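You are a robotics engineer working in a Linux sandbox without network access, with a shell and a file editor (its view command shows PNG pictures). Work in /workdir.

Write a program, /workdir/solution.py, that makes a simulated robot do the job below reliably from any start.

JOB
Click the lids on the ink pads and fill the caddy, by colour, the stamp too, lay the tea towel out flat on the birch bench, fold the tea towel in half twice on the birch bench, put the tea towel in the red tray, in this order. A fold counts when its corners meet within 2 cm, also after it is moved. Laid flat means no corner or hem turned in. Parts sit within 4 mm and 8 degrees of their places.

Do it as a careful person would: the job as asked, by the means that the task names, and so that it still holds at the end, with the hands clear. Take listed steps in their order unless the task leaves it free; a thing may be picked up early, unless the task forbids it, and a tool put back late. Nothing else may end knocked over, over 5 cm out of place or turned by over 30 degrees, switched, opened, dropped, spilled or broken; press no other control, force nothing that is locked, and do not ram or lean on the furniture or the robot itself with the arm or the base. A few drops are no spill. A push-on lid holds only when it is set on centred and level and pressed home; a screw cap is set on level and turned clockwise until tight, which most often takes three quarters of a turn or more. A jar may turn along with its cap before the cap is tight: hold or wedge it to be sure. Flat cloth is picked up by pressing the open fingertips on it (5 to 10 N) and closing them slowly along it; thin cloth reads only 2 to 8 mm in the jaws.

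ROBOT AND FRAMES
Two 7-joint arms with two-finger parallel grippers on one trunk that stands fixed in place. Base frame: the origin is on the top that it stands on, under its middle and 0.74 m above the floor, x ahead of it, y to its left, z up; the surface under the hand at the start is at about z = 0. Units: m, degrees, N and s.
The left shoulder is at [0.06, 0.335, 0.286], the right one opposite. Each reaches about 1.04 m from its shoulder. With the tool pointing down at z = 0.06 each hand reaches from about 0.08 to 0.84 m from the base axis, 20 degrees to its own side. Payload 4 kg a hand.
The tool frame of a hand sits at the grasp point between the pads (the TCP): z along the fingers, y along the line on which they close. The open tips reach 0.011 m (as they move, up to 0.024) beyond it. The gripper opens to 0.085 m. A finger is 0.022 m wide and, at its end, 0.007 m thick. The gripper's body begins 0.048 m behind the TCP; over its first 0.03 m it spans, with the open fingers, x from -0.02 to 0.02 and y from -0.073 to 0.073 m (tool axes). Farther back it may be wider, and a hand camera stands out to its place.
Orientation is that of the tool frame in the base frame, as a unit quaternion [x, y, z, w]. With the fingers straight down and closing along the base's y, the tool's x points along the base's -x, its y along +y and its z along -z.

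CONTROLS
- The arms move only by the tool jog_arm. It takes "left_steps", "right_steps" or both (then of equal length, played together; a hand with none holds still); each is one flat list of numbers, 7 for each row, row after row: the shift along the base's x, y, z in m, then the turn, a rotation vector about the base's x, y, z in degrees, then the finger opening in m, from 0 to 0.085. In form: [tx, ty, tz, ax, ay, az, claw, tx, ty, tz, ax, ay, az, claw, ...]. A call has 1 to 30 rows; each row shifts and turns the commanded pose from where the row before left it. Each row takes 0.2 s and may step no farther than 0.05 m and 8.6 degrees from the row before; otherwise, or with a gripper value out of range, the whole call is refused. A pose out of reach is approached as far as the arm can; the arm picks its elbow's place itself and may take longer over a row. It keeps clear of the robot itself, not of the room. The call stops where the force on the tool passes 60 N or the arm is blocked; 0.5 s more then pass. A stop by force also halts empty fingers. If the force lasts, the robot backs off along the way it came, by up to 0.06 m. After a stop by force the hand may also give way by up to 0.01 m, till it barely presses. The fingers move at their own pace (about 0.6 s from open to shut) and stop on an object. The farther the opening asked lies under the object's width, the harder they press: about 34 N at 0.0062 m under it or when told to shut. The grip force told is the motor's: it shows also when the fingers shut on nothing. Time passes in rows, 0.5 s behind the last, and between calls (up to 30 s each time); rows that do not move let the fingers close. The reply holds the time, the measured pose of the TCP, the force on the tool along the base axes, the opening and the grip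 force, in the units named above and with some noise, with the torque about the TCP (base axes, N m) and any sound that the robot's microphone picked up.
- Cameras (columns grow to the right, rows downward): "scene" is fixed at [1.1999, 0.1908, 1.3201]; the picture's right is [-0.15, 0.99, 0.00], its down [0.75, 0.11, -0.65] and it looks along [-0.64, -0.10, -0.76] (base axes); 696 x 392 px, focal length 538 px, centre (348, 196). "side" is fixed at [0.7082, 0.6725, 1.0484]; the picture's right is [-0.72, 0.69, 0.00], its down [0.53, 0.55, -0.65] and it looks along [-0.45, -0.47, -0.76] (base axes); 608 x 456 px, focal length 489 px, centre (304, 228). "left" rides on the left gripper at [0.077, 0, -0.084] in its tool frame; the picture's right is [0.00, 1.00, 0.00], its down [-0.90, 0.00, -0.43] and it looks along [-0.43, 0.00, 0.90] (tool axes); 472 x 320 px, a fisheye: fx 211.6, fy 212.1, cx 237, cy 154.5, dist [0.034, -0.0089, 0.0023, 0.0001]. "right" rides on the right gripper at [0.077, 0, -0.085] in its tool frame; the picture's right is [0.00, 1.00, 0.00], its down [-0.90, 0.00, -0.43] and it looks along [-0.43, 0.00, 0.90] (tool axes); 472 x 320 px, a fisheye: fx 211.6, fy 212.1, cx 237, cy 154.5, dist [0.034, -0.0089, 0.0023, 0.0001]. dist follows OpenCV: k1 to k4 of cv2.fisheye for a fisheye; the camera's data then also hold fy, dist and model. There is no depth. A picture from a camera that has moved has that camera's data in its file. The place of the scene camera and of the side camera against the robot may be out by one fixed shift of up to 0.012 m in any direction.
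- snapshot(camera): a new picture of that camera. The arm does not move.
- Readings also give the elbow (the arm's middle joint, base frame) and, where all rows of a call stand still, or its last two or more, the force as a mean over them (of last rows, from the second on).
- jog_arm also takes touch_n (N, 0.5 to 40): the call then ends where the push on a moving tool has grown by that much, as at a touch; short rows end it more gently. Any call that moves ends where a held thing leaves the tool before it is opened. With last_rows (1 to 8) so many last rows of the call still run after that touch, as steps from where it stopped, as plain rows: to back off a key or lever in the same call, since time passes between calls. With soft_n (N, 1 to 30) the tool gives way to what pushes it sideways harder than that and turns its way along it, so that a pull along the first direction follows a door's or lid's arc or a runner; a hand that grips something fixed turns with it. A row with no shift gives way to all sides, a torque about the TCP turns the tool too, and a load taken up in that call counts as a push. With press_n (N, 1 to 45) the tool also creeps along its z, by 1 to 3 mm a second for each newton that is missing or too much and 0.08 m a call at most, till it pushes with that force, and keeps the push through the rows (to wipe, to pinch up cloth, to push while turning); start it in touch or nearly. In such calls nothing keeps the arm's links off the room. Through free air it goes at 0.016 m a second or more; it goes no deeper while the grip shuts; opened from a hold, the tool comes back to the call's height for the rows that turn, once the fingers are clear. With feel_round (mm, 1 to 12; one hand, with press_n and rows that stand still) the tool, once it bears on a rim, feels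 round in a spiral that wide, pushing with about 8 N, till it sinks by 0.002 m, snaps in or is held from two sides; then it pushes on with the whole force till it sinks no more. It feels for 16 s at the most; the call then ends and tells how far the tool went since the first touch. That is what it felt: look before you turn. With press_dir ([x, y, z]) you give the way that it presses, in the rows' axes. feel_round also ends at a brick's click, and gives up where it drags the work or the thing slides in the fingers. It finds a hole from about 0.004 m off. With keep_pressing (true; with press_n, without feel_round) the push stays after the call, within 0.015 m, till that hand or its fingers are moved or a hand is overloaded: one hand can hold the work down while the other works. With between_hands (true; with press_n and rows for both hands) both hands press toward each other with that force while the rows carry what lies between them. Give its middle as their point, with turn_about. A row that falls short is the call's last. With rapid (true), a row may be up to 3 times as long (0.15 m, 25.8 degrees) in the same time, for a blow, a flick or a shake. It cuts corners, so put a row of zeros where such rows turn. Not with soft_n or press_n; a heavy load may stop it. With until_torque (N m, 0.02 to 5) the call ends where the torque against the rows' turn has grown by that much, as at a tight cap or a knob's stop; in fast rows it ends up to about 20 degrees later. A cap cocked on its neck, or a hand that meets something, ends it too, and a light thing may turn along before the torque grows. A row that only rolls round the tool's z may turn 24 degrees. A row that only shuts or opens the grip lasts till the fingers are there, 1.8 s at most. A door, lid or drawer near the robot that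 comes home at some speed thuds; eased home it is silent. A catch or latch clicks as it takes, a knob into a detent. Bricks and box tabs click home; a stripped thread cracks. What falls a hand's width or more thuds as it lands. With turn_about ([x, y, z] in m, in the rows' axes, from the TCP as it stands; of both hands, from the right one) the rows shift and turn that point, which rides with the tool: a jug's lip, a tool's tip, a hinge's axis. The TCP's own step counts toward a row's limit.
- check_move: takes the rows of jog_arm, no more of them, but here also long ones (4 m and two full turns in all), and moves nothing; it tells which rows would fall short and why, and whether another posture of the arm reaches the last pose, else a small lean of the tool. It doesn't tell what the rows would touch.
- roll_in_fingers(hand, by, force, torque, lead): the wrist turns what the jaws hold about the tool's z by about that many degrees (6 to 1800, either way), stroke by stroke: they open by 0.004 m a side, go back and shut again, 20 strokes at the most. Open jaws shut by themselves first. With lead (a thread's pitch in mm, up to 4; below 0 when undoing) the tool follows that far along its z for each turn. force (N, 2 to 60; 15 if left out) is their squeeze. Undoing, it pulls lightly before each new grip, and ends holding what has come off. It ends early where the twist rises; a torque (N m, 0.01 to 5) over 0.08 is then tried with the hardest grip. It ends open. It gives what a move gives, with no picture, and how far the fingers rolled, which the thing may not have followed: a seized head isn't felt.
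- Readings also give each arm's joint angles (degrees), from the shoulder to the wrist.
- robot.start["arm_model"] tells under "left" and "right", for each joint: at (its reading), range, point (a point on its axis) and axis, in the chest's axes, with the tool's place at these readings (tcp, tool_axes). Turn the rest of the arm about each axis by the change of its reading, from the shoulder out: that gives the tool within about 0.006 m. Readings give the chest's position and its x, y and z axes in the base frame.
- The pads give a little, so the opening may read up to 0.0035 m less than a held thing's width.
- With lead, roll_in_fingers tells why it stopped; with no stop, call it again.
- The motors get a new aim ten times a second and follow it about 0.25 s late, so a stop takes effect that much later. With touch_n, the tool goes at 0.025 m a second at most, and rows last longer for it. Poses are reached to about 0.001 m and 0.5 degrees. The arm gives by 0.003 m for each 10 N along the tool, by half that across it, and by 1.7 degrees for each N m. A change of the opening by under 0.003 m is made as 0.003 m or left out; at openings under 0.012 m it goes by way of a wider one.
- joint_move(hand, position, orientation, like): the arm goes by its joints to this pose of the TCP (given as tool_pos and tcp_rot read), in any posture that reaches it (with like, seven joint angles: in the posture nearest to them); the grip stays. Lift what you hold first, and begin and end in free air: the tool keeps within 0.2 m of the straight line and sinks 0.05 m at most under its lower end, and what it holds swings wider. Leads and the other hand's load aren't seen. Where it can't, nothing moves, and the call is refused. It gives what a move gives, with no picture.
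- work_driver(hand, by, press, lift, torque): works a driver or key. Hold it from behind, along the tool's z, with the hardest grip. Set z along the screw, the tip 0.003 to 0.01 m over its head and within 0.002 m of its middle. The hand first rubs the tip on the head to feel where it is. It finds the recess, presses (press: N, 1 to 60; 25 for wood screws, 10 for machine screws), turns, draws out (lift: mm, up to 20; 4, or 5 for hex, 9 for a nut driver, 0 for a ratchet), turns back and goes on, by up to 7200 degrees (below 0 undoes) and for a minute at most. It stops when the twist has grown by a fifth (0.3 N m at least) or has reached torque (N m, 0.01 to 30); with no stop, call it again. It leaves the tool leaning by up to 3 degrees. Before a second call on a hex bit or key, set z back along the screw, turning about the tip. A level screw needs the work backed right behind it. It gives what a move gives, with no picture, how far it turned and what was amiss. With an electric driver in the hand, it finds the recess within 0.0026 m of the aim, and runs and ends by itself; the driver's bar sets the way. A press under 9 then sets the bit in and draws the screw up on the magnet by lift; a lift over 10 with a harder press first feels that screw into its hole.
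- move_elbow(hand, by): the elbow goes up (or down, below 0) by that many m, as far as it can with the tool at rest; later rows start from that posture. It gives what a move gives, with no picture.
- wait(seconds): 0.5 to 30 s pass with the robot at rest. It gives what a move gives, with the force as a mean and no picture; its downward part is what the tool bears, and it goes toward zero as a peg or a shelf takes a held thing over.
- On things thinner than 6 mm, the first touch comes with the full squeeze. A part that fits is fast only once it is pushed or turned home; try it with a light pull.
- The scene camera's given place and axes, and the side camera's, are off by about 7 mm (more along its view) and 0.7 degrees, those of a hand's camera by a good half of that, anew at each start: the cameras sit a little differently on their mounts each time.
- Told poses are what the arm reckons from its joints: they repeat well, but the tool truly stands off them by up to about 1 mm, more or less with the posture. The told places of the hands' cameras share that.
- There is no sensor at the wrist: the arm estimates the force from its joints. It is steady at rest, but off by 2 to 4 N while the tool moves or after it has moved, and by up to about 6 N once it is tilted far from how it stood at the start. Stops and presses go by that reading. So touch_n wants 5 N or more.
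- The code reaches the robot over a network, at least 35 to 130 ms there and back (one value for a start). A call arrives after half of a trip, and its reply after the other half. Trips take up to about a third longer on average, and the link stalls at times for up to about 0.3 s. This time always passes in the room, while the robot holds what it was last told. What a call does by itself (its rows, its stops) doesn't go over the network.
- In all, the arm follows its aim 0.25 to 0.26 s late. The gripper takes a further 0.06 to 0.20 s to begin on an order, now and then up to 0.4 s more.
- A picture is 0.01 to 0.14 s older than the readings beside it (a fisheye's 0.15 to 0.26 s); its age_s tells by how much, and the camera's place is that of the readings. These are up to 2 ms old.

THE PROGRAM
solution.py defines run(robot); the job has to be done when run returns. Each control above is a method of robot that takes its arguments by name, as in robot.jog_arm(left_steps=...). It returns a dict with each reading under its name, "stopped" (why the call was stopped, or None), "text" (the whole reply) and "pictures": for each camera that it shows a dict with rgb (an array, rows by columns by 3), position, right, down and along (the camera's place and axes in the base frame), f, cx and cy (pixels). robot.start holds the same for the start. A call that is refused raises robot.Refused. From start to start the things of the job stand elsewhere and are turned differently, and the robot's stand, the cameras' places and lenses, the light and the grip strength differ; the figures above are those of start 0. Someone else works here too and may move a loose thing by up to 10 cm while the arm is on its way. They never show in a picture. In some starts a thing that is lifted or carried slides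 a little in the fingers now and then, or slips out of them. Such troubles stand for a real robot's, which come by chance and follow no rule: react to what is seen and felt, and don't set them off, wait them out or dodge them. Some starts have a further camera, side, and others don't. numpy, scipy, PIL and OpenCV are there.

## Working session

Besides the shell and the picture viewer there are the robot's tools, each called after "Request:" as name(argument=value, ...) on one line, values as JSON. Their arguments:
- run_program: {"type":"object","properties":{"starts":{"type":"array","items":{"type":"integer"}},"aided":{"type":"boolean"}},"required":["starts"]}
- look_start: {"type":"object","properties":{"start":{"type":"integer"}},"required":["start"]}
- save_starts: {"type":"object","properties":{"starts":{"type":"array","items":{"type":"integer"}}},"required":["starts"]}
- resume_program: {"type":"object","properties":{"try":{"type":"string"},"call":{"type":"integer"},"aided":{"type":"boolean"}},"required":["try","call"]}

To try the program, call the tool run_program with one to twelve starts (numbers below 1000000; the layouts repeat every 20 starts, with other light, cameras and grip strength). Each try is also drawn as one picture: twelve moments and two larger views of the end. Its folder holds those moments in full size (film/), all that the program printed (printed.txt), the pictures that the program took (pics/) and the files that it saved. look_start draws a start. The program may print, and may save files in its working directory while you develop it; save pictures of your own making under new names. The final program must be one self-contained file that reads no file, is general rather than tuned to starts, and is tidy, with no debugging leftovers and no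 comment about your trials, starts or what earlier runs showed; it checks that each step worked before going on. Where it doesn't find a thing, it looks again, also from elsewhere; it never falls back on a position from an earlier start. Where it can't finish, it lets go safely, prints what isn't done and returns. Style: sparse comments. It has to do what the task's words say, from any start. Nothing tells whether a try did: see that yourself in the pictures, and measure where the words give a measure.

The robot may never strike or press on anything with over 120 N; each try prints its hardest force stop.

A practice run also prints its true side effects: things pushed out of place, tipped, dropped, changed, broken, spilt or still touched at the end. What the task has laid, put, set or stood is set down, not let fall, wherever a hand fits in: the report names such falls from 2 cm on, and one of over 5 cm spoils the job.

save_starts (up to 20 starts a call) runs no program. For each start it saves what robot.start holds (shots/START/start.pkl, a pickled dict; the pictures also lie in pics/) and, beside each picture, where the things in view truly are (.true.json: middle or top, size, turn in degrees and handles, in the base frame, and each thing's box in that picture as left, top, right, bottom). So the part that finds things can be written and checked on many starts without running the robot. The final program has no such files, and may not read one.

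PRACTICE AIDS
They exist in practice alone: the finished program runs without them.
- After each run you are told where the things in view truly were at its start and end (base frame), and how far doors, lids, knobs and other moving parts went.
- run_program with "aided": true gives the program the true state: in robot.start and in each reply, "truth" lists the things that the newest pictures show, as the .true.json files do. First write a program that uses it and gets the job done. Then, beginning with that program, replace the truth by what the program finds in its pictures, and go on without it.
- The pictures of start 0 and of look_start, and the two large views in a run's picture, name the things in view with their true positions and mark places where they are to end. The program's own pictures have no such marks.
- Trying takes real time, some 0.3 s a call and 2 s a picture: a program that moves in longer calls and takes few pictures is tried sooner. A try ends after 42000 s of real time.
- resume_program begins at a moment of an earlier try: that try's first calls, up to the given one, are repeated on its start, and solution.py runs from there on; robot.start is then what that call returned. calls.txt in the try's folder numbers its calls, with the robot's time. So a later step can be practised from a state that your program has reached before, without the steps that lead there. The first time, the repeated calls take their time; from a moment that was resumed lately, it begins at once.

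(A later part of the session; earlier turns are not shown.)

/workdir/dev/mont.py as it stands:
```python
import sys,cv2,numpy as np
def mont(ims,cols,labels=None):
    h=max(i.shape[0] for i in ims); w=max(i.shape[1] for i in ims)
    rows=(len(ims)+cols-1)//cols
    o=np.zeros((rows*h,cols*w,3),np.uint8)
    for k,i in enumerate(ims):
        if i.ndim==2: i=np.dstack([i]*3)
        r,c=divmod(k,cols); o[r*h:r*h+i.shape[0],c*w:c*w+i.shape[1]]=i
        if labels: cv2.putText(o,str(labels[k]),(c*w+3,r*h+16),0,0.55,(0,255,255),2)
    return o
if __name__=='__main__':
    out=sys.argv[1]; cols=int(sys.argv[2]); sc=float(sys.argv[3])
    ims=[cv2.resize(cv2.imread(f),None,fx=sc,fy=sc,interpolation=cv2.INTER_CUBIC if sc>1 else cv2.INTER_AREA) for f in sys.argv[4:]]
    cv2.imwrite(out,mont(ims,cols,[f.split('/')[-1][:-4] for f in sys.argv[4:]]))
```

View /workdir/tmp/m0.png

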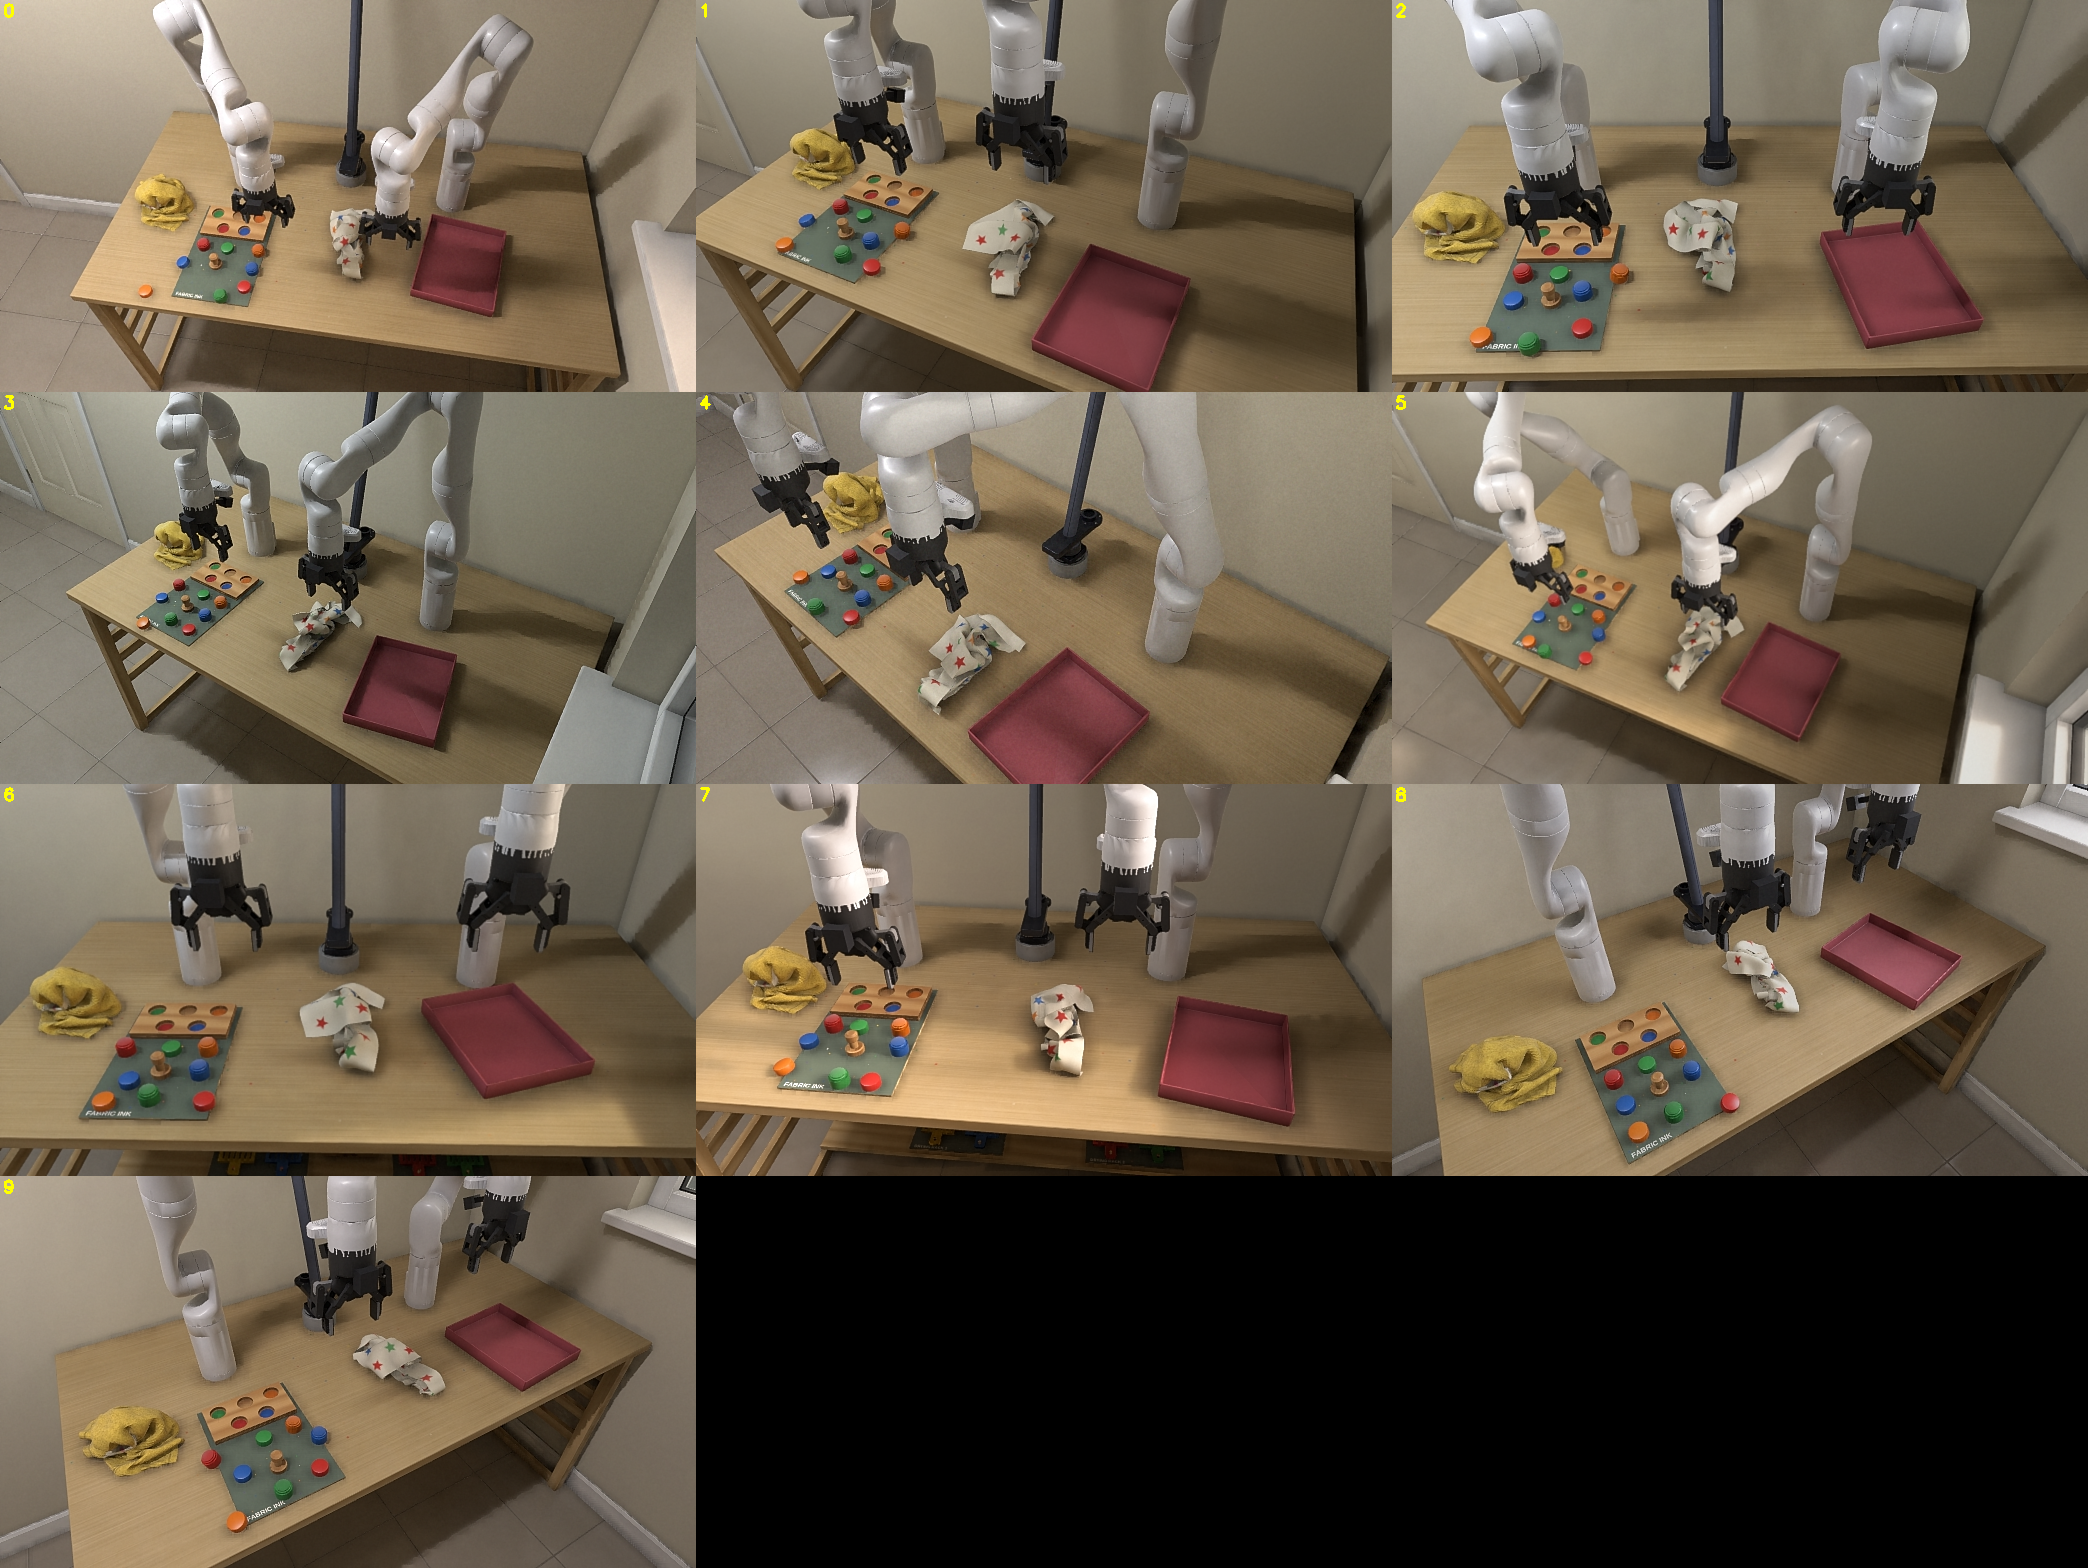

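View /workdir/tmp/m1.png

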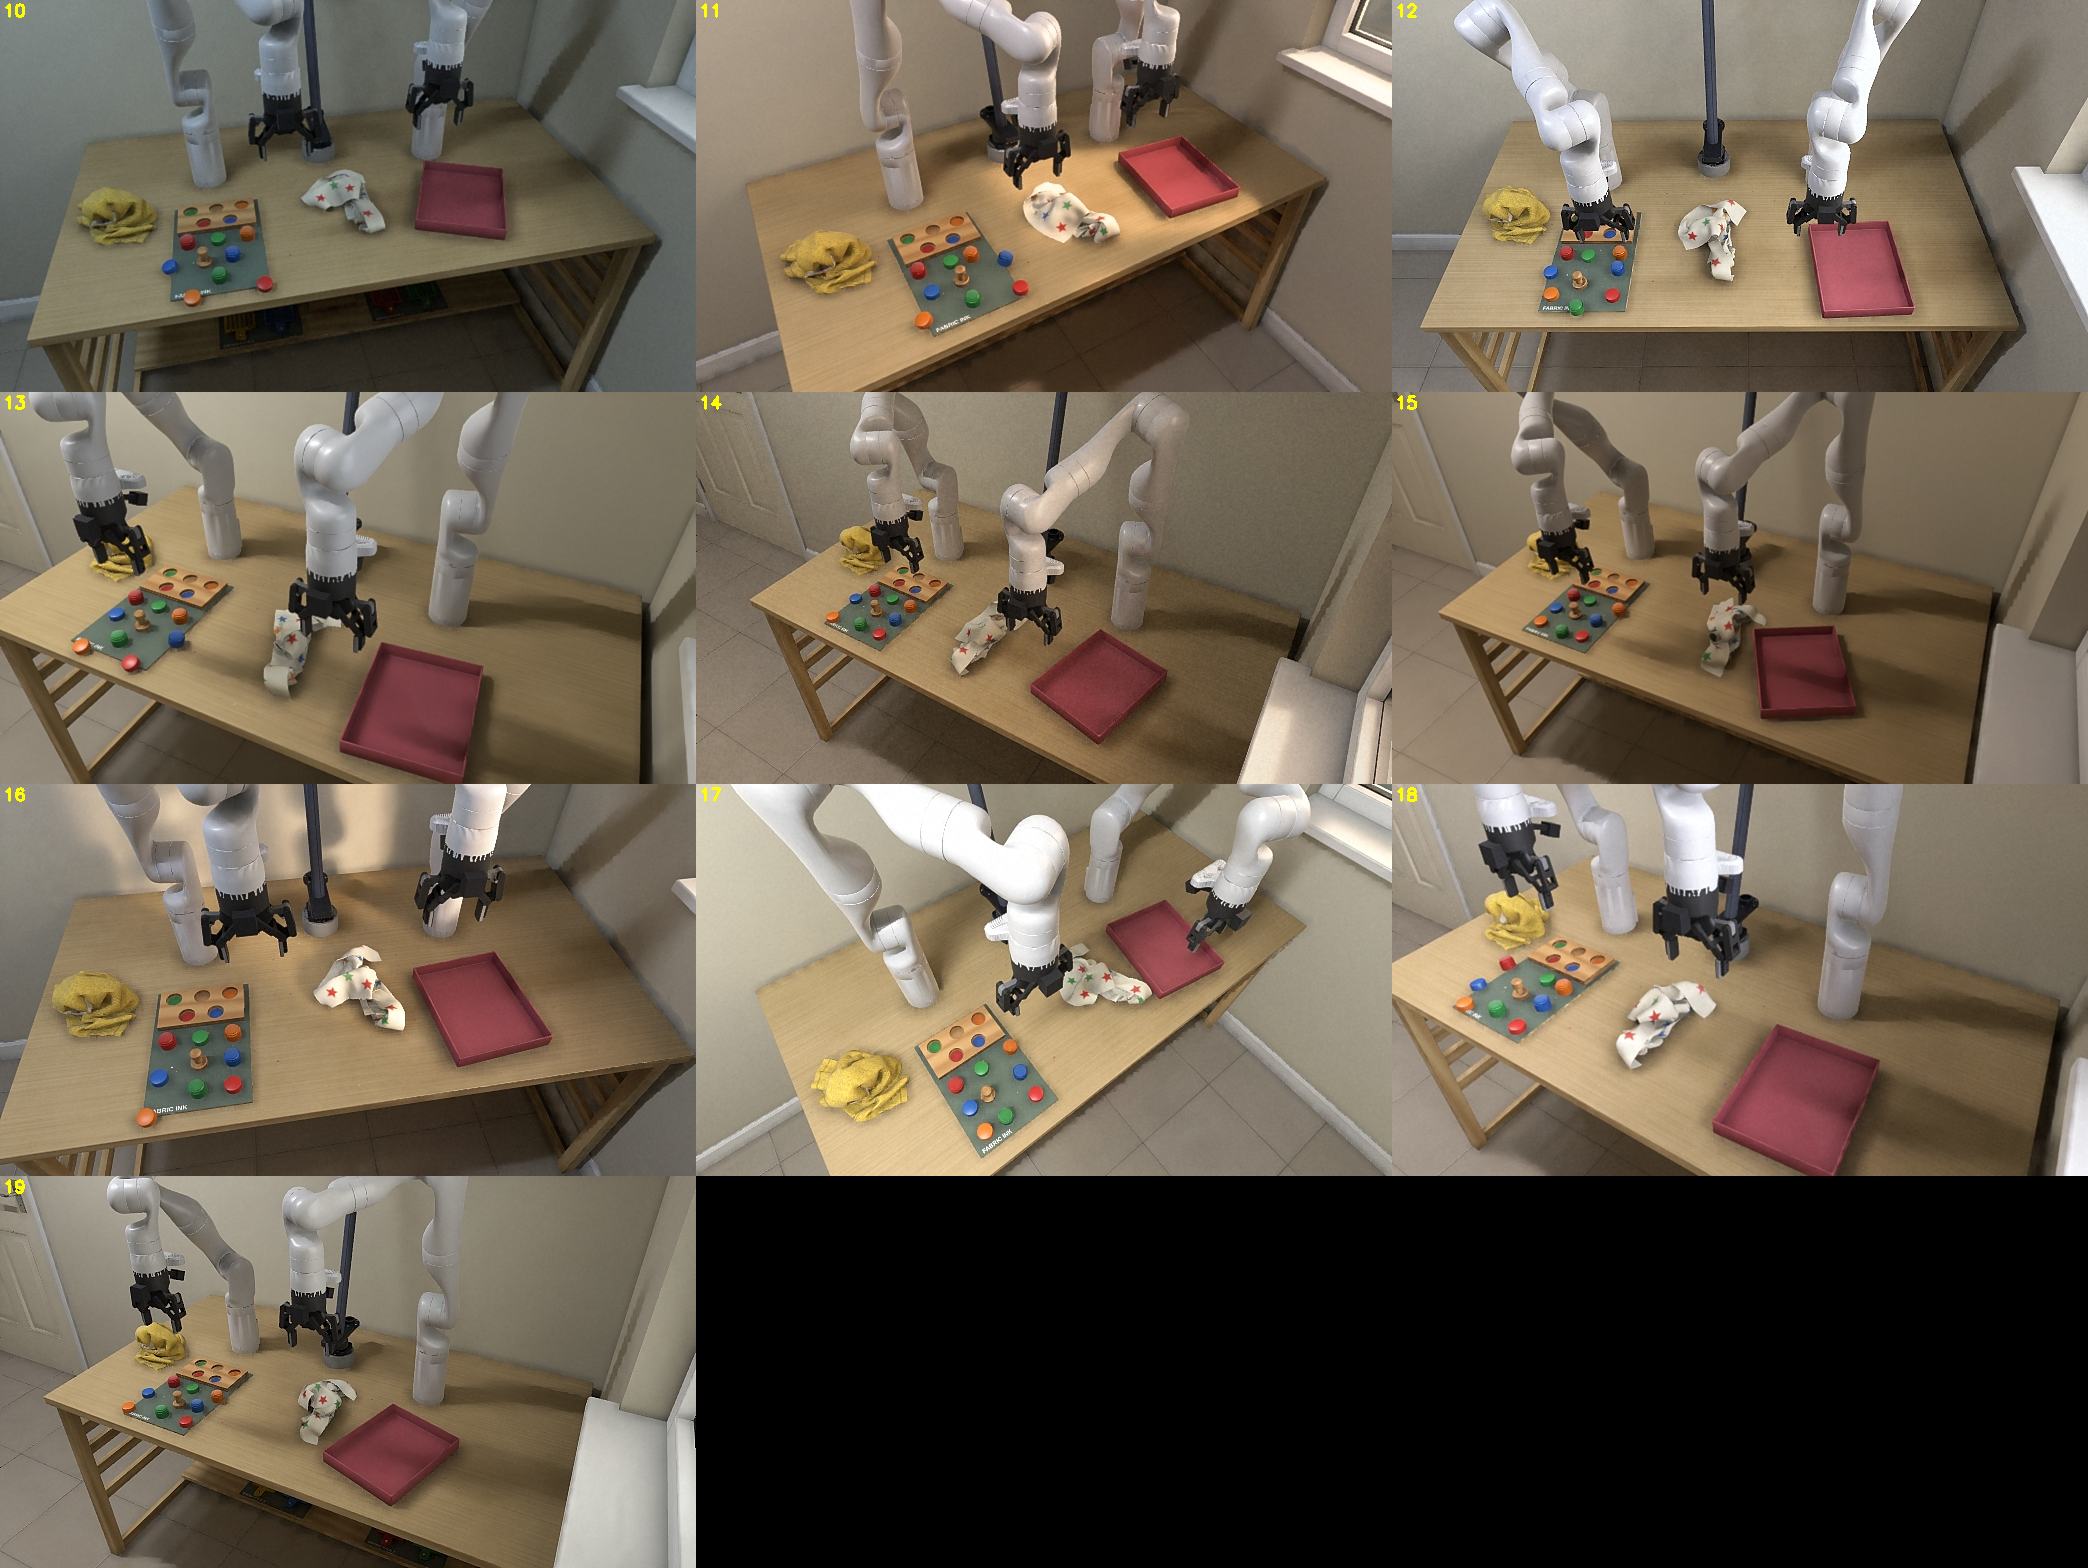

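```bash
cd /workdir; cat > dev/tab.py <<'E'
import json,pickle,glob
for i in range(20):
    s=pickle.load(open(f'shots/{i}/start.pkl','rb'))
    T={}
    for f in glob.glob(f'shots/{i}/pics/*.true.json'):
        for t in json.load(open(f))['things']:
            T[(t['name'],tuple(t.get('centre',t.get('top'))))]=t
    T=list(T.values())
    print('==',i,list(s['pictures']),s['left_tool_pos'],s['right_tool_pos'],s['chest position'], s['pictures']['right']['f'],s['pictures']['right']['rgb'].shape,s['pictures']['right'].get('model'), s['arm_model']['left']['point'][0])
    print('  pads',[(t['centre'],t['tilt']) for t in T if t['name']=='round ink pad' and (t['tilt'] or t['centre'][2]<0.019)],'lids',[(t['centre'],t['tilt']) for t in T if t['name']=='ink pad lid' and (t['tilt'] or t['centre'][2]<0.013)], 'stamp',[(t['centre'],t['tilt'],t['yaw']) for t in T if t['name']=='star stamp'])
    print('  ',[(t['name'],t.get('centre',t.get('top'))[:2],t.get('yaw')) for t in T if t['name'] not in('round ink pad','ink pad lid','star stamp','tea towel','towel tray')], [t['size'] for t in T if t['name']=='red tray'])
    print('  ',[(t['own_corners'],t['lies_open'],t['top_z']) for t in T if t['name']=='tea towel'])
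E
python3 dev/tab.py
```

```text
== 0 ['scene', 'right', 'left', 'side'] [0.4307, 0.1595, 0.2515] [0.4385, -0.1401, 0.2892] [0.0001, -0.0, 0.2859] 211.6 (320, 472, 3) fisheye [0.06, 0.33, -0.1283]
  pads [] lids [([0.418, -0.428, 0.014], 20), ([0.523, -0.5, 0.008], 0)] stamp [([0.41, -0.331, 0.031], 0, 76.0)]
   [('birch bench', [0.165, 0.03], 90.0), ('red tray', [0.301, 0.362], 81.0), ('ink board', [0.36, -0.315], 90.0), ('ink caddy', [0.258, -0.315], 90.0)] [[0.226, 0.28, 0.035]]
   [([[0.381, 0.094, 0.001], [0.293, 0.033, 0.001], [0.182, 0.112, 0.001], [0.245, 0.072, 0.019]], 0.17, 0.063)]
== 1 ['scene', 'right', 'left', 'side'] [0.4312, 0.1593, 0.3525] [0.4406, -0.1315, 0.2872] [-0.0001, -0.0001, 0.2858] 211.6 (320, 472, 3) fisheye [0.06, 0.33, -0.1283]
  pads [([0.36, -0.199, 0.019], 19)] lids [([0.478, -0.195, 0.012], 13), ([0.419, -0.434, 0.012], 14)] stamp [([0.418, -0.315, 0.031], 0, 90.0)]
   [('birch bench', [0.165, 0.03], 90.0), ('ink board', [0.36, -0.315], 90.0), ('ink caddy', [0.258, -0.315], 90.0), ('red tray', [0.386, 0.328], 87.0)] [[0.226, 0.28, 0.035]]
   [([[0.386, 0.12, 0.001], [0.315, 0.056, 0.001], [0.2, 0.095, 0.002], [0.343, -0.049, 0.001]], 0.24, 0.056)]
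== 2 ['scene', 'right', 'left', 'side'] [0.4773, 0.2589, 0.2562] [0.4941, -0.225, 0.2536] [0.0, -0.0, 0.2859] 211.6 (320, 472, 3) fisheye [0.06, 0.33, -0.1283]
  pads [([0.352, -0.194, 0.018], 14)] lids [] stamp [([0.418, -0.315, 0.031], 0, 90.0)]
   [('birch bench', [0.165, 0.03], 90.0), ('red tray', [0.371, 0.36], 100.0), ('ink board', [0.36, -0.315], 90.0), ('ink caddy', [0.258, -0.315], 90.0)] [[0.226, 0.28, 0.035]]
   [([[0.37, 0.035, 0.001], [0.279, -0.015, 0.001], [0.189, 0.037, 0.001], [0.214, -0.103, 0.001]], 0.22, 0.059)]
== 3 ['scene', 'right', 'left', 'side'] [0.412, 0.2045, 0.2935] [0.4411, -0.1308, 0.3122] [0.0002, 0.0, 0.2859] 211.6 (320, 472, 3) fisheye [0.06, 0.33, -0.1283]
  pads [] lids [([0.535, -0.378, 0.012], 13)] stamp [([0.418, -0.315, 0.031], 0, 90.0)]
   [('birch bench', [0.165, 0.03], 90.0), ('red tray', [0.341, 0.373], 104.0), ('ink board', [0.36, -0.315], 90.0), ('ink caddy', [0.258, -0.315], 90.0)] [[0.226, 0.28, 0.035]]
   [([[0.422, 0.099, 0.001], [0.322, 0.076, 0.003], [0.207, 0.156, 0.001], [0.288, -0.022, 0.026]], 0.18, 0.058)]
== 4 ['scene', 'right', 'left', 'side'] [0.4525, 0.0806, 0.3379] [0.4922, -0.2301, 0.318] [-0.0001, 0.0002, 0.2858] 211.6 (320, 472, 3) fisheye [0.06, 0.33, -0.1283]
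  pads [] lids [] stamp [([0.418, -0.365, 0.031], 0, 90.0)]
   [('birch bench', [0.165, -0.02], 90.0), ('ink board', [0.36, -0.365], 90.0), ('red tray', [0.37, 0.279], 85.0), ('ink caddy', [0.258, -0.365], 90.0)] [[0.226, 0.28, 0.035]]
   [([[0.504, 0.072, 0.001], [0.406, 0.023, 0.001], [0.284, 0.092, 0.001], [0.412, -0.066, 0.001]], 0.2, 0.065)]
== 5 ['scene', 'right', 'left', 'side'] [0.4325, 0.1566, 0.3476] [0.4949, -0.2247, 0.3048] [-0.0001, 0.0001, 0.2856] 211.6 (320, 472, 3) fisheye [0.06, 0.33, -0.1283]
  pads [] lids [([0.486, -0.201, 0.013], 18)] stamp [([0.418, -0.315, 0.031], 0, 90.0)]
   [('birch bench', [0.165, 0.03], 90.0), ('ink board', [0.36, -0.315], 90.0), ('ink caddy', [0.258, -0.315], 90.0), ('red tray', [0.329, 0.324], 85.0)] [[0.226, 0.28, 0.035]]
   [([[0.445, 0.093, 0.001], [0.35, 0.058, 0.002], [0.253, 0.14, 0.001], [0.273, 0.005, 0.024]], 0.21, 0.066)]
== 6 ['scene', 'right', 'left', 'side'] [0.4776, 0.2592, 0.3206] [0.4321, -0.1573, 0.2927] [-0.0001, 0.0, 0.2857] 211.6 (320, 472, 3) fisheye [0.06, 0.33, -0.1283]
  pads [] lids [] stamp [([0.418, -0.315, 0.031], 0, 90.0)]
   [('birch bench', [0.165, 0.03], 90.0), ('ink board', [0.36, -0.315], 90.0), ('ink caddy', [0.258, -0.315], 90.0), ('red tray', [0.298, 0.336], 108.0)] [[0.226, 0.28, 0.035]]
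   [([[0.386, 0.082, 0.001], [0.308, 0.024, 0.001], [0.192, 0.101, 0.001], [0.295, -0.058, 0.001]], 0.21, 0.071)]
== 7 ['scene', 'right', 'left', 'side'] [0.4193, 0.1891, 0.2814] [0.4969, -0.2203, 0.2442] [0.0001, 0.0001, 0.286] 211.6 (320, 472, 3) fisheye [0.06, 0.33, -0.1283]
  pads [] lids [([0.477, -0.433, 0.012], 14)] stamp [([0.418, -0.315, 0.031], 0, 90.0)]
   [('birch bench', [0.165, 0.03], 90.0), ('ink board', [0.36, -0.315], 90.0), ('ink caddy', [0.258, -0.315], 90.0), ('red tray', [0.368, 0.417], 77.0)] [[0.226, 0.28, 0.035]]
   [([[0.429, 0.139, 0.001], [0.354, 0.088, 0.001], [0.241, 0.156, 0.001], [0.249, 0.117, 0.033]], 0.18, 0.059)]
== 8 ['scene', 'right', 'left', 'side'] [0.4221, 0.1822, 0.3479] [0.4441, -0.1193, 0.3352] [-0.0001, -0.0, 0.2859] 211.6 (320, 472, 3) fisheye [0.06, 0.33, -0.1283]
  pads [] lids [([0.521, -0.213, 0.012], 16)] stamp [([0.418, -0.315, 0.031], 0, 90.0)]
   [('birch bench', [0.165, 0.03], 90.0), ('red tray', [0.378, 0.36], 102.0), ('ink board', [0.36, -0.315], 90.0), ('ink caddy', [0.258, -0.315], 90.0)] [[0.226, 0.28, 0.035]]
   [([[0.373, 0.061, 0.001], [0.275, 0.024, 0.001], [0.2, 0.102, 0.001], [0.19, -0.017, 0.001]], 0.18, 0.061)]
== 9 ['scene', 'right', 'left', 'side'] [0.4084, 0.2113, 0.325] [0.4386, -0.1387, 0.3187] [-0.0001, 0.0001, 0.2858] 211.6 (320, 472, 3) fisheye [0.06, 0.33, -0.1283]
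  pads [([0.351, -0.434, 0.018], 16)] lids [([0.514, -0.432, 0.012], 13)] stamp [([0.437, -0.316, 0.031], 0, 12.0)]
   [('birch bench', [0.165, 0.03], 90.0), ('ink board', [0.36, -0.315], 90.0), ('red tray', [0.378, 0.4], 94.0), ('ink caddy', [0.258, -0.315], 90.0)] [[0.226, 0.28, 0.035]]
   [([[0.392, 0.14, 0.001], [0.311, 0.081, 0.001], [0.208, 0.134, 0.001], [0.307, 0.036, 0.001]], 0.18, 0.074)]
== 10 ['scene', 'right', 'left', 'side'] [0.4123, 0.2033, 0.3119] [0.4387, -0.1373, 0.2951] [-0.0002, -0.0, 0.2859] 211.6 (320, 472, 3) fisheye [0.06, 0.33, -0.1283]
  pads [] lids [([0.528, -0.218, 0.012], 15), ([0.424, -0.428, 0.014], 20), ([0.535, -0.376, 0.012], 13)] stamp [([0.427, -0.348, 0.031], 0, 144.0)]
   [('birch bench', [0.165, 0.03], 90.0), ('red tray', [0.327, 0.335], 66.0), ('ink board', [0.36, -0.315], 90.0), ('ink caddy', [0.258, -0.315], 90.0)] [[0.226, 0.28, 0.035]]
   [([[0.363, 0.098, 0.001], [0.285, 0.042, 0.001], [0.182, 0.103, 0.001], [0.269, -0.029, 0.001]], 0.22, 0.063)]
== 11 ['scene', 'right', 'left', 'side'] [0.4267, 0.1719, 0.3114] [0.443, -0.1244, 0.2619] [-0.0, 0.0001, 0.2858] 211.6 (320, 472, 3) fisheye [0.06, 0.33, -0.1283]
  pads [([0.408, -0.196, 0.018], 16)] lids [([0.482, -0.43, 0.013], 16)] stamp [([0.418, -0.315, 0.031], 0, 90.0)]
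   [('birch bench', [0.165, 0.03], 90.0), ('ink board', [0.36, -0.315], 90.0), ('ink caddy', [0.258, -0.315], 90.0), ('red tray', [0.353, 0.378], 84.0)] [[0.226, 0.28, 0.035]]
   [([[0.455, 0.097, 0.001], [0.362, 0.045, 0.001], [0.251, 0.071, 0.001], [0.42, -0.04, 0.001]], 0.2, 0.069)]
== 12 ['scene', 'right', 'left', 'side'] [0.4782, 0.258, 0.2661] [0.4999, -0.2132, 0.2745] [-0.0, -0.0001, 0.2858] 211.6 (320, 472, 3) fisheye [0.06, 0.33, -0.1283]
  pads [] lids [] stamp [([0.447, -0.333, 0.031], 0, 91.0)]
   [('birch bench', [0.165, 0.03], 90.0), ('red tray', [0.4, 0.393], 93.0), ('ink board', [0.36, -0.315], 90.0), ('ink caddy', [0.258, -0.315], 90.0)] [[0.226, 0.28, 0.035]]
   [([[0.414, 0.067, 0.001], [0.311, 0.024, 0.001], [0.245, 0.073, 0.001], [0.33, -0.067, 0.001]], 0.21, 0.063)]
== 13 ['scene', 'right', 'left', 'side'] [0.4934, 0.2281, 0.2451] [0.4979, -0.2179, 0.263] [-0.0, -0.0001, 0.2859] 211.6 (320, 472, 3) fisheye [0.06, 0.33, -0.1283]
  pads [([0.428, -0.198, 0.019], 18)] lids [([0.529, -0.241, 0.013], 18), ([0.535, -0.378, 0.012], 13)] stamp [([0.423, -0.302, 0.031], 0, 20.0)]
   [('birch bench', [0.165, 0.03], 90.0), ('red tray', [0.382, 0.357], 96.0), ('ink board', [0.36, -0.315], 90.0), ('ink caddy', [0.258, -0.315], 90.0)] [[0.226, 0.28, 0.035]]
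   [([[0.457, 0.114, 0.001], [0.36, 0.046, 0.001], [0.216, 0.114, 0.002], [0.254, 0.074, 0.031]], 0.18, 0.063)]
== 14 ['scene', 'right', 'left', 'side'] [0.4791, 0.2549, 0.2643] [0.4336, -0.1531, 0.2666] [0.0, 0.0001, 0.2859] 211.6 (320, 472, 3) fisheye [0.06, 0.33, -0.1283]
  pads [] lids [] stamp [([0.418, -0.315, 0.031], 0, 90.0)]
   [('birch bench', [0.165, 0.03], 90.0), ('ink board', [0.36, -0.315], 90.0), ('red tray', [0.328, 0.369], 76.0), ('ink caddy', [0.258, -0.315], 90.0)] [[0.226, 0.28, 0.035]]
   [([[0.46, 0.051, 0.001], [0.362, 0.044, 0.001], [0.266, 0.07, 0.001], [0.379, -0.059, 0.001]], 0.19, 0.065)]
== 15 ['scene', 'right', 'left', 'side'] [0.4272, 0.1696, 0.2643] [0.4988, -0.2144, 0.2497] [-0.0, -0.0001, 0.2858] 211.6 (320, 472, 3) fisheye [0.06, 0.33, -0.1283]
  pads [] lids [] stamp [([0.418, -0.315, 0.031], 0, 90.0)]
   [('birch bench', [0.165, 0.03], 90.0), ('ink board', [0.36, -0.315], 90.0), ('red tray', [0.351, 0.345], 118.0), ('ink caddy', [0.258, -0.315], 90.0)] [[0.226, 0.28, 0.035]]
   [([[0.449, 0.163, 0.001], [0.331, 0.117, 0.001], [0.223, 0.192, 0.001], [0.212, 0.045, 0.016]], 0.18, 0.06)]
== 16 ['scene', 'right', 'left', 'side'] [0.4136, 0.2014, 0.3517] [0.4338, -0.1518, 0.3399] [-0.0001, 0.0001, 0.2856] 211.6 (320, 472, 3) fisheye [0.06, 0.33, -0.1283]
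  pads [] lids [([0.53, -0.414, 0.012], 13)] stamp [([0.418, -0.315, 0.031], 0, 90.0)]
   [('birch bench', [0.165, 0.03], 90.0), ('red tray', [0.36, 0.333], 96.0), ('ink board', [0.36, -0.315], 90.0), ('ink caddy', [0.258, -0.315], 90.0)] [[0.226, 0.28, 0.035]]
   [([[0.368, 0.147, 0.001], [0.29, 0.077, 0.001], [0.165, 0.142, 0.001], [0.289, -0.014, 0.001]], 0.21, 0.069)]
== 17 ['scene', 'right', 'left', 'side'] [0.482, 0.2507, 0.2444] [0.4186, -0.1897, 0.3405] [0.0001, -0.0001, 0.2857] 211.6 (320, 472, 3) fisheye [0.06, 0.33, -0.1283]
  pads [] lids [] stamp [([0.417, -0.337, 0.031], 0, 180.0)]
   [('birch bench', [0.165, 0.03], 90.0), ('red tray', [0.353, 0.325], 81.0), ('ink board', [0.36, -0.315], 90.0), ('ink caddy', [0.258, -0.315], 90.0)] [[0.226, 0.28, 0.035]]
   [([[0.428, 0.18, 0.001], [0.347, 0.114, 0.001], [0.226, 0.147, 0.001], [0.36, 0.025, 0.001]], 0.21, 0.06)]
== 18 ['scene', 'right', 'left', 'side'] [0.4143, 0.1991, 0.3086] [0.4315, -0.1581, 0.326] [0.0, -0.0, 0.2858] 211.6 (320, 472, 3) fisheye [0.06, 0.33, -0.1283]
  pads [([0.355, -0.436, 0.018], 14)] lids [([0.445, -0.432, 0.012], 15)] stamp [([0.418, -0.315, 0.031], 0, 90.0)]
   [('birch bench', [0.165, 0.03], 90.0), ('red tray', [0.348, 0.373], 94.0), ('ink board', [0.36, -0.315], 90.0), ('ink caddy', [0.258, -0.315], 90.0)] [[0.226, 0.28, 0.035]]
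   [([[0.434, 0.057, 0.001], [0.34, 0.016, 0.001], [0.254, 0.09, 0.001], [0.331, -0.024, 0.002]], 0.19, 0.068)]
== 19 ['scene', 'right', 'left', 'side'] [0.4343, 0.1532, 0.3273] [0.4916, -0.232, 0.3213] [0.0, -0.0001, 0.2858] 211.6 (320, 472, 3) fisheye [0.06, 0.33, -0.1283]
  pads [] lids [] stamp [([0.429, -0.3, 0.031], 0, 109.0)]
   [('birch bench', [0.165, 0.03], 90.0), ('ink board', [0.36, -0.315], 90.0), ('red tray', [0.348, 0.33], 73.0), ('ink caddy', [0.258, -0.315], 90.0)] [[0.226, 0.28, 0.035]]
   [([[0.4, 0.137, 0.001], [0.287, 0.073, 0.001], [0.179, 0.14, 0.001], [0.286, 0.045, 0.008]], 0.2, 0.064)]
```

```bash
cd /workdir; cat > solution.py <<'E'
import numpy as np, pickle, time
from scipy.spatial.transform import Rotation as Rot

def down(yaw=0, pitch=0):
    return Rot.from_euler('z', yaw, degrees=True)*Rot.from_euler('y', 180+pitch, degrees=True)

def run(robot):
    st=[robot.start]
    def go(h,p,R,g=0.085):
        r=st[0]
        d=np.array(p)-r[h+'_tool_pos']
        w=(R*Rot.from_quat(r[h+'_tcp_rot']).inv()).as_rotvec(degrees=True)
        n=int(max(1,np.ceil(max(np.linalg.norm(d)/0.04,np.linalg.norm(w)/8))))
        t=time.time()
        st[0]=robot.jog_arm(**{h+'_steps':[float(x) for x in list(d/n)+list(w/n)+[g]]*n})
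        print(time.time()-t,h,p,st[0][h+'_tool_pos'],st[0][h+'_tcp_rot'],st[0]['stopped'],list(st[0].get('pictures',{})))
    P=[]
    def snap(c):
        t=time.time()
        r=robot.snapshot(camera=c); P.append((c,dict(r['pictures'][c]),r.get('truth')))
        print('snap',time.time()-t)
        return r
    print([a for a in dir(robot) if not a.startswith('_')])
    go('right',[0.43,-0.315,0.2],down(0,25))
    print(st[0]['text']); print(st[0].keys())
    r=snap('right'); print(r['text'],r.keys()); print(r['truth'])
    go('right',[0.30,-0.315,0.07],down(0,25)); snap('right')
    go('right',[0.41,-0.35,0.08],down(0,25)); snap('right')
    go('right',[0.47,-0.25,0.07],down(0,25)); snap('right')
    go('right',[0.413,-0.222,0.06],down(0,0)); snap('right')
    go('right',[0.41,-0.331,0.08],down(0,0)); snap('right')
    go('left',[0.33,0.04,0.2],down(0,25)); snap('left')
    go('left',[0.33,0.04,0.1],down(0,25)); snap('left')
    snap('scene')
    pickle.dump(P,open('P.pkl','wb'))
E
```

```text
(no output)
```

Request:
run_program(starts=[0], aided=true)

```text
start 0: the program ran to its end; ended at 13 s after 17 calls; force stops 0; side effects: none; picture: runs/002_start0/film.png
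truly, at the start (base frame, m): round ink pad middle [0.352, -0.387, 0.02], turned 90.0 degrees; round ink pad middle [0.413, -0.222, 0.02], turned -4.0 degrees; round ink pad middle [0.511, -0.285, 0.02], turned -11.0 degrees; round ink pad middle [0.349, -0.221, 0.02], turned -155.0 degrees; star stamp middle [0.41, -0.331, 0.031], turned 76.0 degrees; ink pad lid middle [0.472, -0.229, 0.014], turned 96.0 degrees; ink pad lid middle [0.418, -0.428, 0.014], turned -73.0 degrees; ink pad lid middle [0.352, -0.315, 0.014], turned -90.0 degrees; ink pad lid middle [0.523, -0.5, 0.008], turned -140.0 degrees; tea towel middle [0.275, 0.039, 0.023], its own corners [[0.381, 0.094, 0.001], [0.293, 0.033, 0.001], [0.182, 0.112, 0.001], [0.245, 0.072, 0.019]], 17% lying open; birch bench top [0.165, 0.03, 0.0], turned 90.0 degrees; towel tray top [0.301, 0.362, 0.004], turned 81.0 degrees; red tray middle [0.301, 0.362, 0.018], turned 81.0 degrees; ink board middle [0.36, -0.315, 0.003], turned 90.0 degrees; ink caddy middle [0.258, -0.315, 0.013], turned 90.0 degrees
truly, at the end (base frame, m): round ink pad middle [0.352, -0.387, 0.02], turned 90.0 degrees; round ink pad middle [0.413, -0.222, 0.02], turned -4.0 degrees; round ink pad middle [0.511, -0.285, 0.02], turned -11.0 degrees; round ink pad middle [0.349, -0.221, 0.02], turned -155.0 degrees; star stamp middle [0.41, -0.331, 0.031], turned 76.0 degrees; ink pad lid middle [0.472, -0.229, 0.014], turned 96.0 degrees; ink pad lid middle [0.418, -0.428, 0.014], turned -73.0 degrees; ink pad lid middle [0.4, -0.272, 0.014], turned -91.0 degrees; ink pad lid middle [0.523, -0.5, 0.008], turned -140.0 degrees; tea towel middle [0.275, 0.039, 0.023], its own corners [[0.381, 0.094, 0.001], [0.293, 0.033, 0.001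], [0.182, 0.112, 0.001], [0.245, 0.072, 0.019]], 17% lying open; birch bench top [0.165, 0.03, 0.0], turned 90.0 degrees; towel tray top [0.301, 0.362, 0.004], turned 81.0 degrees; ink board middle [0.36, -0.315, 0.003], turned 90.0 degrees; ink caddy middle [0.258, -0.315, 0.013], turned 90.0 degrees; yellow t-shirt middle [0.209, -0.57, 0.032], its own corners (two of the hem, then the upper outer ends) [[0.205, -0.491, 0.001], [0.213, -0.563, 0.001], [0.111, -0.619, 0.001], [0.286, -0.515, 0.001]], the middle of its top edge [0.187, -0.654, 0.005], 20% lying open; red tray middle [0.301, 0.362, 0.018], turned 81.0 degrees
 'foot_top_z': [-0.002, 0.029]}, {'name': 'ink pad lid', 'centre': [0.352, -0.315, 0.014], 'size': [0.037, 0.037, 0.016], 'yaw': -90.0, 'tilt': 0, 'foot_top_z': [0.006, 0.022]}, {'name': 'ink pad lid', 'centre': [0.523, -0.5, 0.008], 'size': [0.037, 0.037, 0.016], 'yaw': -140.0, 'tilt': 0, 'foot_top_z': [0.0, 0.016]}, {'name': 'tea towel', 'centre': [0.275, 0.039, 0.023], 'corners': [[0.402, 0.04, 0.036], [0.397, 0.089, 0.021], [0.153, 0.11, 0.008], [0.16, -0.029, 0.001]], 'top_z': 0.063, 'own_corners': [[0.381, 0.094, 0.001], [0.293, 0.033, 0.001], [0.182, 0.112, 0.001], [0.245, 0.072, 0.019]], 'lies_open': 0.17}, {'name': 'birch bench', 'top': [0.165, 0.03, 0.0], 'size': [1.46, 0.78], 'yaw': 90.0}, {'name': 'towel tray', 'top': [0.301, 0.362, 0.004], 'size': [0.218, 0.272], 'yaw': 81.0}, {'name': 'ink board', 'centre': [0.36, -0.315, 0.003], 'size': [0.22, 0.33, 0.006], 'yaw': 90.0, 'tilt': 0, 'foot_top_z': [0.0, 0.006]}, {'name': 'ink caddy', 'centre': [0.258, -0.315, 0.013], 'size': [0.196, 0.108, 0.014], 'yaw': 90.0, 'tilt': 0, 'foot_top_z': [0.006, 0.02]}, {'name': 'red tray', 'centre': [0.301, 0.362, 0.018], 'size': [0.226, 0.28, 0.035], 'yaw':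 81.0, 'tilt': 0, 'foot_top_z': [0.0, 0.035]}, {'name': 'yellow t-shirt', 'centre': [0.209, -0.57, 0.032], 'corners': [[0.309, -0.499, 0.004], [0.26, -0.469, 0.004], [0.091, -0.617, 0.008], [0.165, -0.669, 0.002]], 'top_z': 0.111, 'own_corners': [[0.205, -0.491, 0.001], [0.213, -0.563, 0.001], [0.111, -0.619, 0.001], [0.286, -0.515, 0.001]], 'lies_open': 0.2, 'neck': [0.187, -0.654, 0.005]}]
2.081590414047241 right [0.3, -0.315, 0.07] [0.3007, -0.3142, 0.0693] [0.001, 0.976, -0.001, -0.216] None []
snap 0.8008303642272949
1.0534296035766602 right [0.41, -0.35, 0.08] [0.4104, -0.3497, 0.0805] [0.0, 0.976, 0.001, -0.216] None []
snap 0.6366174221038818
1.130112648010254 right [0.47, -0.25, 0.07] [0.4698, -0.2493, 0.0695] [0.0, 0.976, -0.002, -0.216] None []
snap 0.5440158843994141
1.2949531078338623 right [0.413, -0.222, 0.06] [0.4126, -0.2226, 0.0601] [-0.001, 1.0, -0.003, 0.001] None []
snap 0.6373403072357178
1.4718012809753418 right [0.41, -0.331, 0.08] [0.4097, -0.3317, 0.08] [-0.001, 1.0, 0.003, 0.0] None []
snap 0.5554831027984619
1.5410585403442383 left [0.33, 0.04, 0.2] [0.3294, 0.0397, 0.1997] [-0.002, 0.977, 0.001, -0.214] None []
snap 0.6790771484375
1.3054382801055908 left [0.33, 0.04, 0.1] [0.3308, 0.0404, 0.0998] [0.003, 0.976, 0.001, -0.217] None []
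snap 0.592862606048584
snap 0.4392421245574951
```

```bash
cd /workdir; ls runs/002_start0 runs/002_start0/pics runs/002_start0/film; cut -c1-600 runs/002_start0/printed.txt | head -50; cat runs/002_start0/calls.txt | cut -c1-200|head -5; python3 dev/mont.py tmp/a.png 2 2 $(ls runs/002_start0/pics/*right.png | tail -6)
```

```text
runs/002_start0:
P.pkl
calls.txt
film
film.png
pics
printed.txt
solution.py

runs/002_start0/film:
00_0s.png
01_0s.png
02_5s.png
03_5s.png
04_5s.png
05_11s.png
06_11s.png
07_13s.png
08_13s.png
09_13s.png
10_13s.png
11_13s.png

runs/002_start0/pics:
000_left.json
000_left.png
000_right.json
000_right.png
000_scene.json
000_scene.png
000_side.json
000_side.png
002_right.json
002_right.png
004_right.json
004_right.png
007_right.json
007_right.png
009_right.json
009_right.png
011_right.json
011_right.png
013_right.json
013_right.png
016_left.json
016_left.png
018_left.json
018_left.png
019_scene.json
019_scene.png
['Refused', 'start']
1.5695006847381592 right [0.43, -0.315, 0.2] [0.4292, -0.316, 0.2008] [0.0, 0.976, 0.002, -0.217] None []
clock: 1.7
left_tool_pos: [0.4307, 0.1595, 0.2515]
left_tcp_rot: [-0.001, 1.0, -0.002, -0.003]
left_ft_force: [0.0, 0.0, 0.0]
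left_wrist_torque: [-0.01, -0.01, -0.02]
left_finger_gap: 0.0853
left_grasp_force: 0.0
left_joint angles: [-5.4, 21.9, -41.1, 96.0, 15.0, 68.0, 140.5]
left_elbow: [0.2121, 0.3509, 0.6779]
right_tool_pos: [0.4292, -0.316, 0.2008]
right_tcp_rot: [0.0, 0.976, 0.002, -0.217]
right_ft_force: [0.9, -0.4, 1.2]
right_wrist_torque: [-0.22, 0.34, 0.06]
right_finger_gap: 0.0853
right_grasp_force: 0.0
right_joint angles: [-18.9, 37.6, -34.1, 86.3, 14.1, 86.8, 162.3]
right_elbow: [0.298, -0.4191, 0.621]
right joints allow a turn about the tool's z of: [360.0, -60.0]
chest position: [0.0001, -0.0, 0.2859]
chest axes: [[1.0, 0.0, 0.0], [0.0, 1.0, 0.0], [0.0, 0.0, 1.0]]
dict_keys(['stopped', 'text', 'clock', 'left_tool_pos', 'left_tcp_rot', 'left_ft_force', 'left_wrist_torque', 'left_finger_gap', 'left_grasp_force', 'left_joint angles', 'left_elbow', 'right_tool_pos', 'right_tcp_rot', 'right_ft_force', 'right_wrist_torque', 'right_finger_gap', 'right_grasp_force', 'right_joint angles', 'right_elbow', "right joints allow a turn about the tool's z of", 'chest position', 'chest axes', 'truth', 'pictures'])
snap 0.6509964466094971
taken dict_keys(['stopped', 'text', 'taken', 'truth', 'pictures'])
[{'name': 'round ink pad', 'centre': [0.352, -0.387, 0.02], 'size': [0.036, 0.036, 0.028], 'yaw': 90.0, 'tilt': 0, 'foot_top_z': [0.006, 0.035]}, {'name': 'round ink pad', 'centre': [0.413, -0.222, 0.02], 'size': [0.036, 0.036, 0.028], 'yaw': -4.0, 'tilt': 0, 'foot_top_z': [0.006, 0.035]}, {'name': 'round ink pad', 'centre': [0.511, -0.285, 0.02], 'size': [0.036, 0.036, 0.028], 'yaw': -11.0, 'tilt': 0, 'foot_top_z': [0.006, 0.035]}, {'name': 'round ink pad', 'centre': [0.349, -0.221, 0.02], 'size': [0.036, 0.036, 0.028], 'yaw': -155.0, 'tilt': 0, 'foot_top_z': [0.006, 0.035]}, {'name': 'star s
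2.081590414047241 right [0.3, -0.315, 0.07] [0.3007, -0.3142, 0.0693] [0.001, 0.976, -0.001, -0.216] None []
snap 0.8008303642272949
1.0534296035766602 right [0.41, -0.35, 0.08] [0.4104, -0.3497, 0.0805] [0.0, 0.976, 0.001, -0.216] None []
snap 0.6366174221038818
1.130112648010254 right [0.47, -0.25, 0.07] [0.4698, -0.2493, 0.0695] [0.0, 0.976, -0.002, -0.216] None []
snap 0.5440158843994141
1.2949531078338623 right [0.413, -0.222, 0.06] [0.4126, -0.2226, 0.0601] [-0.001, 1.0, -0.003, 0.001] None []
snap 0.6373403072357178
1.4718012809753418 right [0.41, -0.331, 0.08] [0.4097, -0.3317, 0.08] [-0.001, 1.0, 0.003, 0.0] None []
snap 0.5554831027984619
1.5410585403442383 left [0.33, 0.04, 0.2] [0.3294, 0.0397, 0.1997] [-0.002, 0.977, 0.001, -0.214] None []
snap 0.6790771484375
1.3054382801055908 left [0.33, 0.04, 0.1] [0.3308, 0.0404, 0.0998] [0.003, 0.976, 0.001, -0.217] None []
snap 0.592862606048584
snap 0.4392421245574951
1 1.7 s jog_arm
2 1.8 s snapshot
3 3.6 s jog_arm
4 3.9 s snapshot
5 5.1 s jog_arm
```

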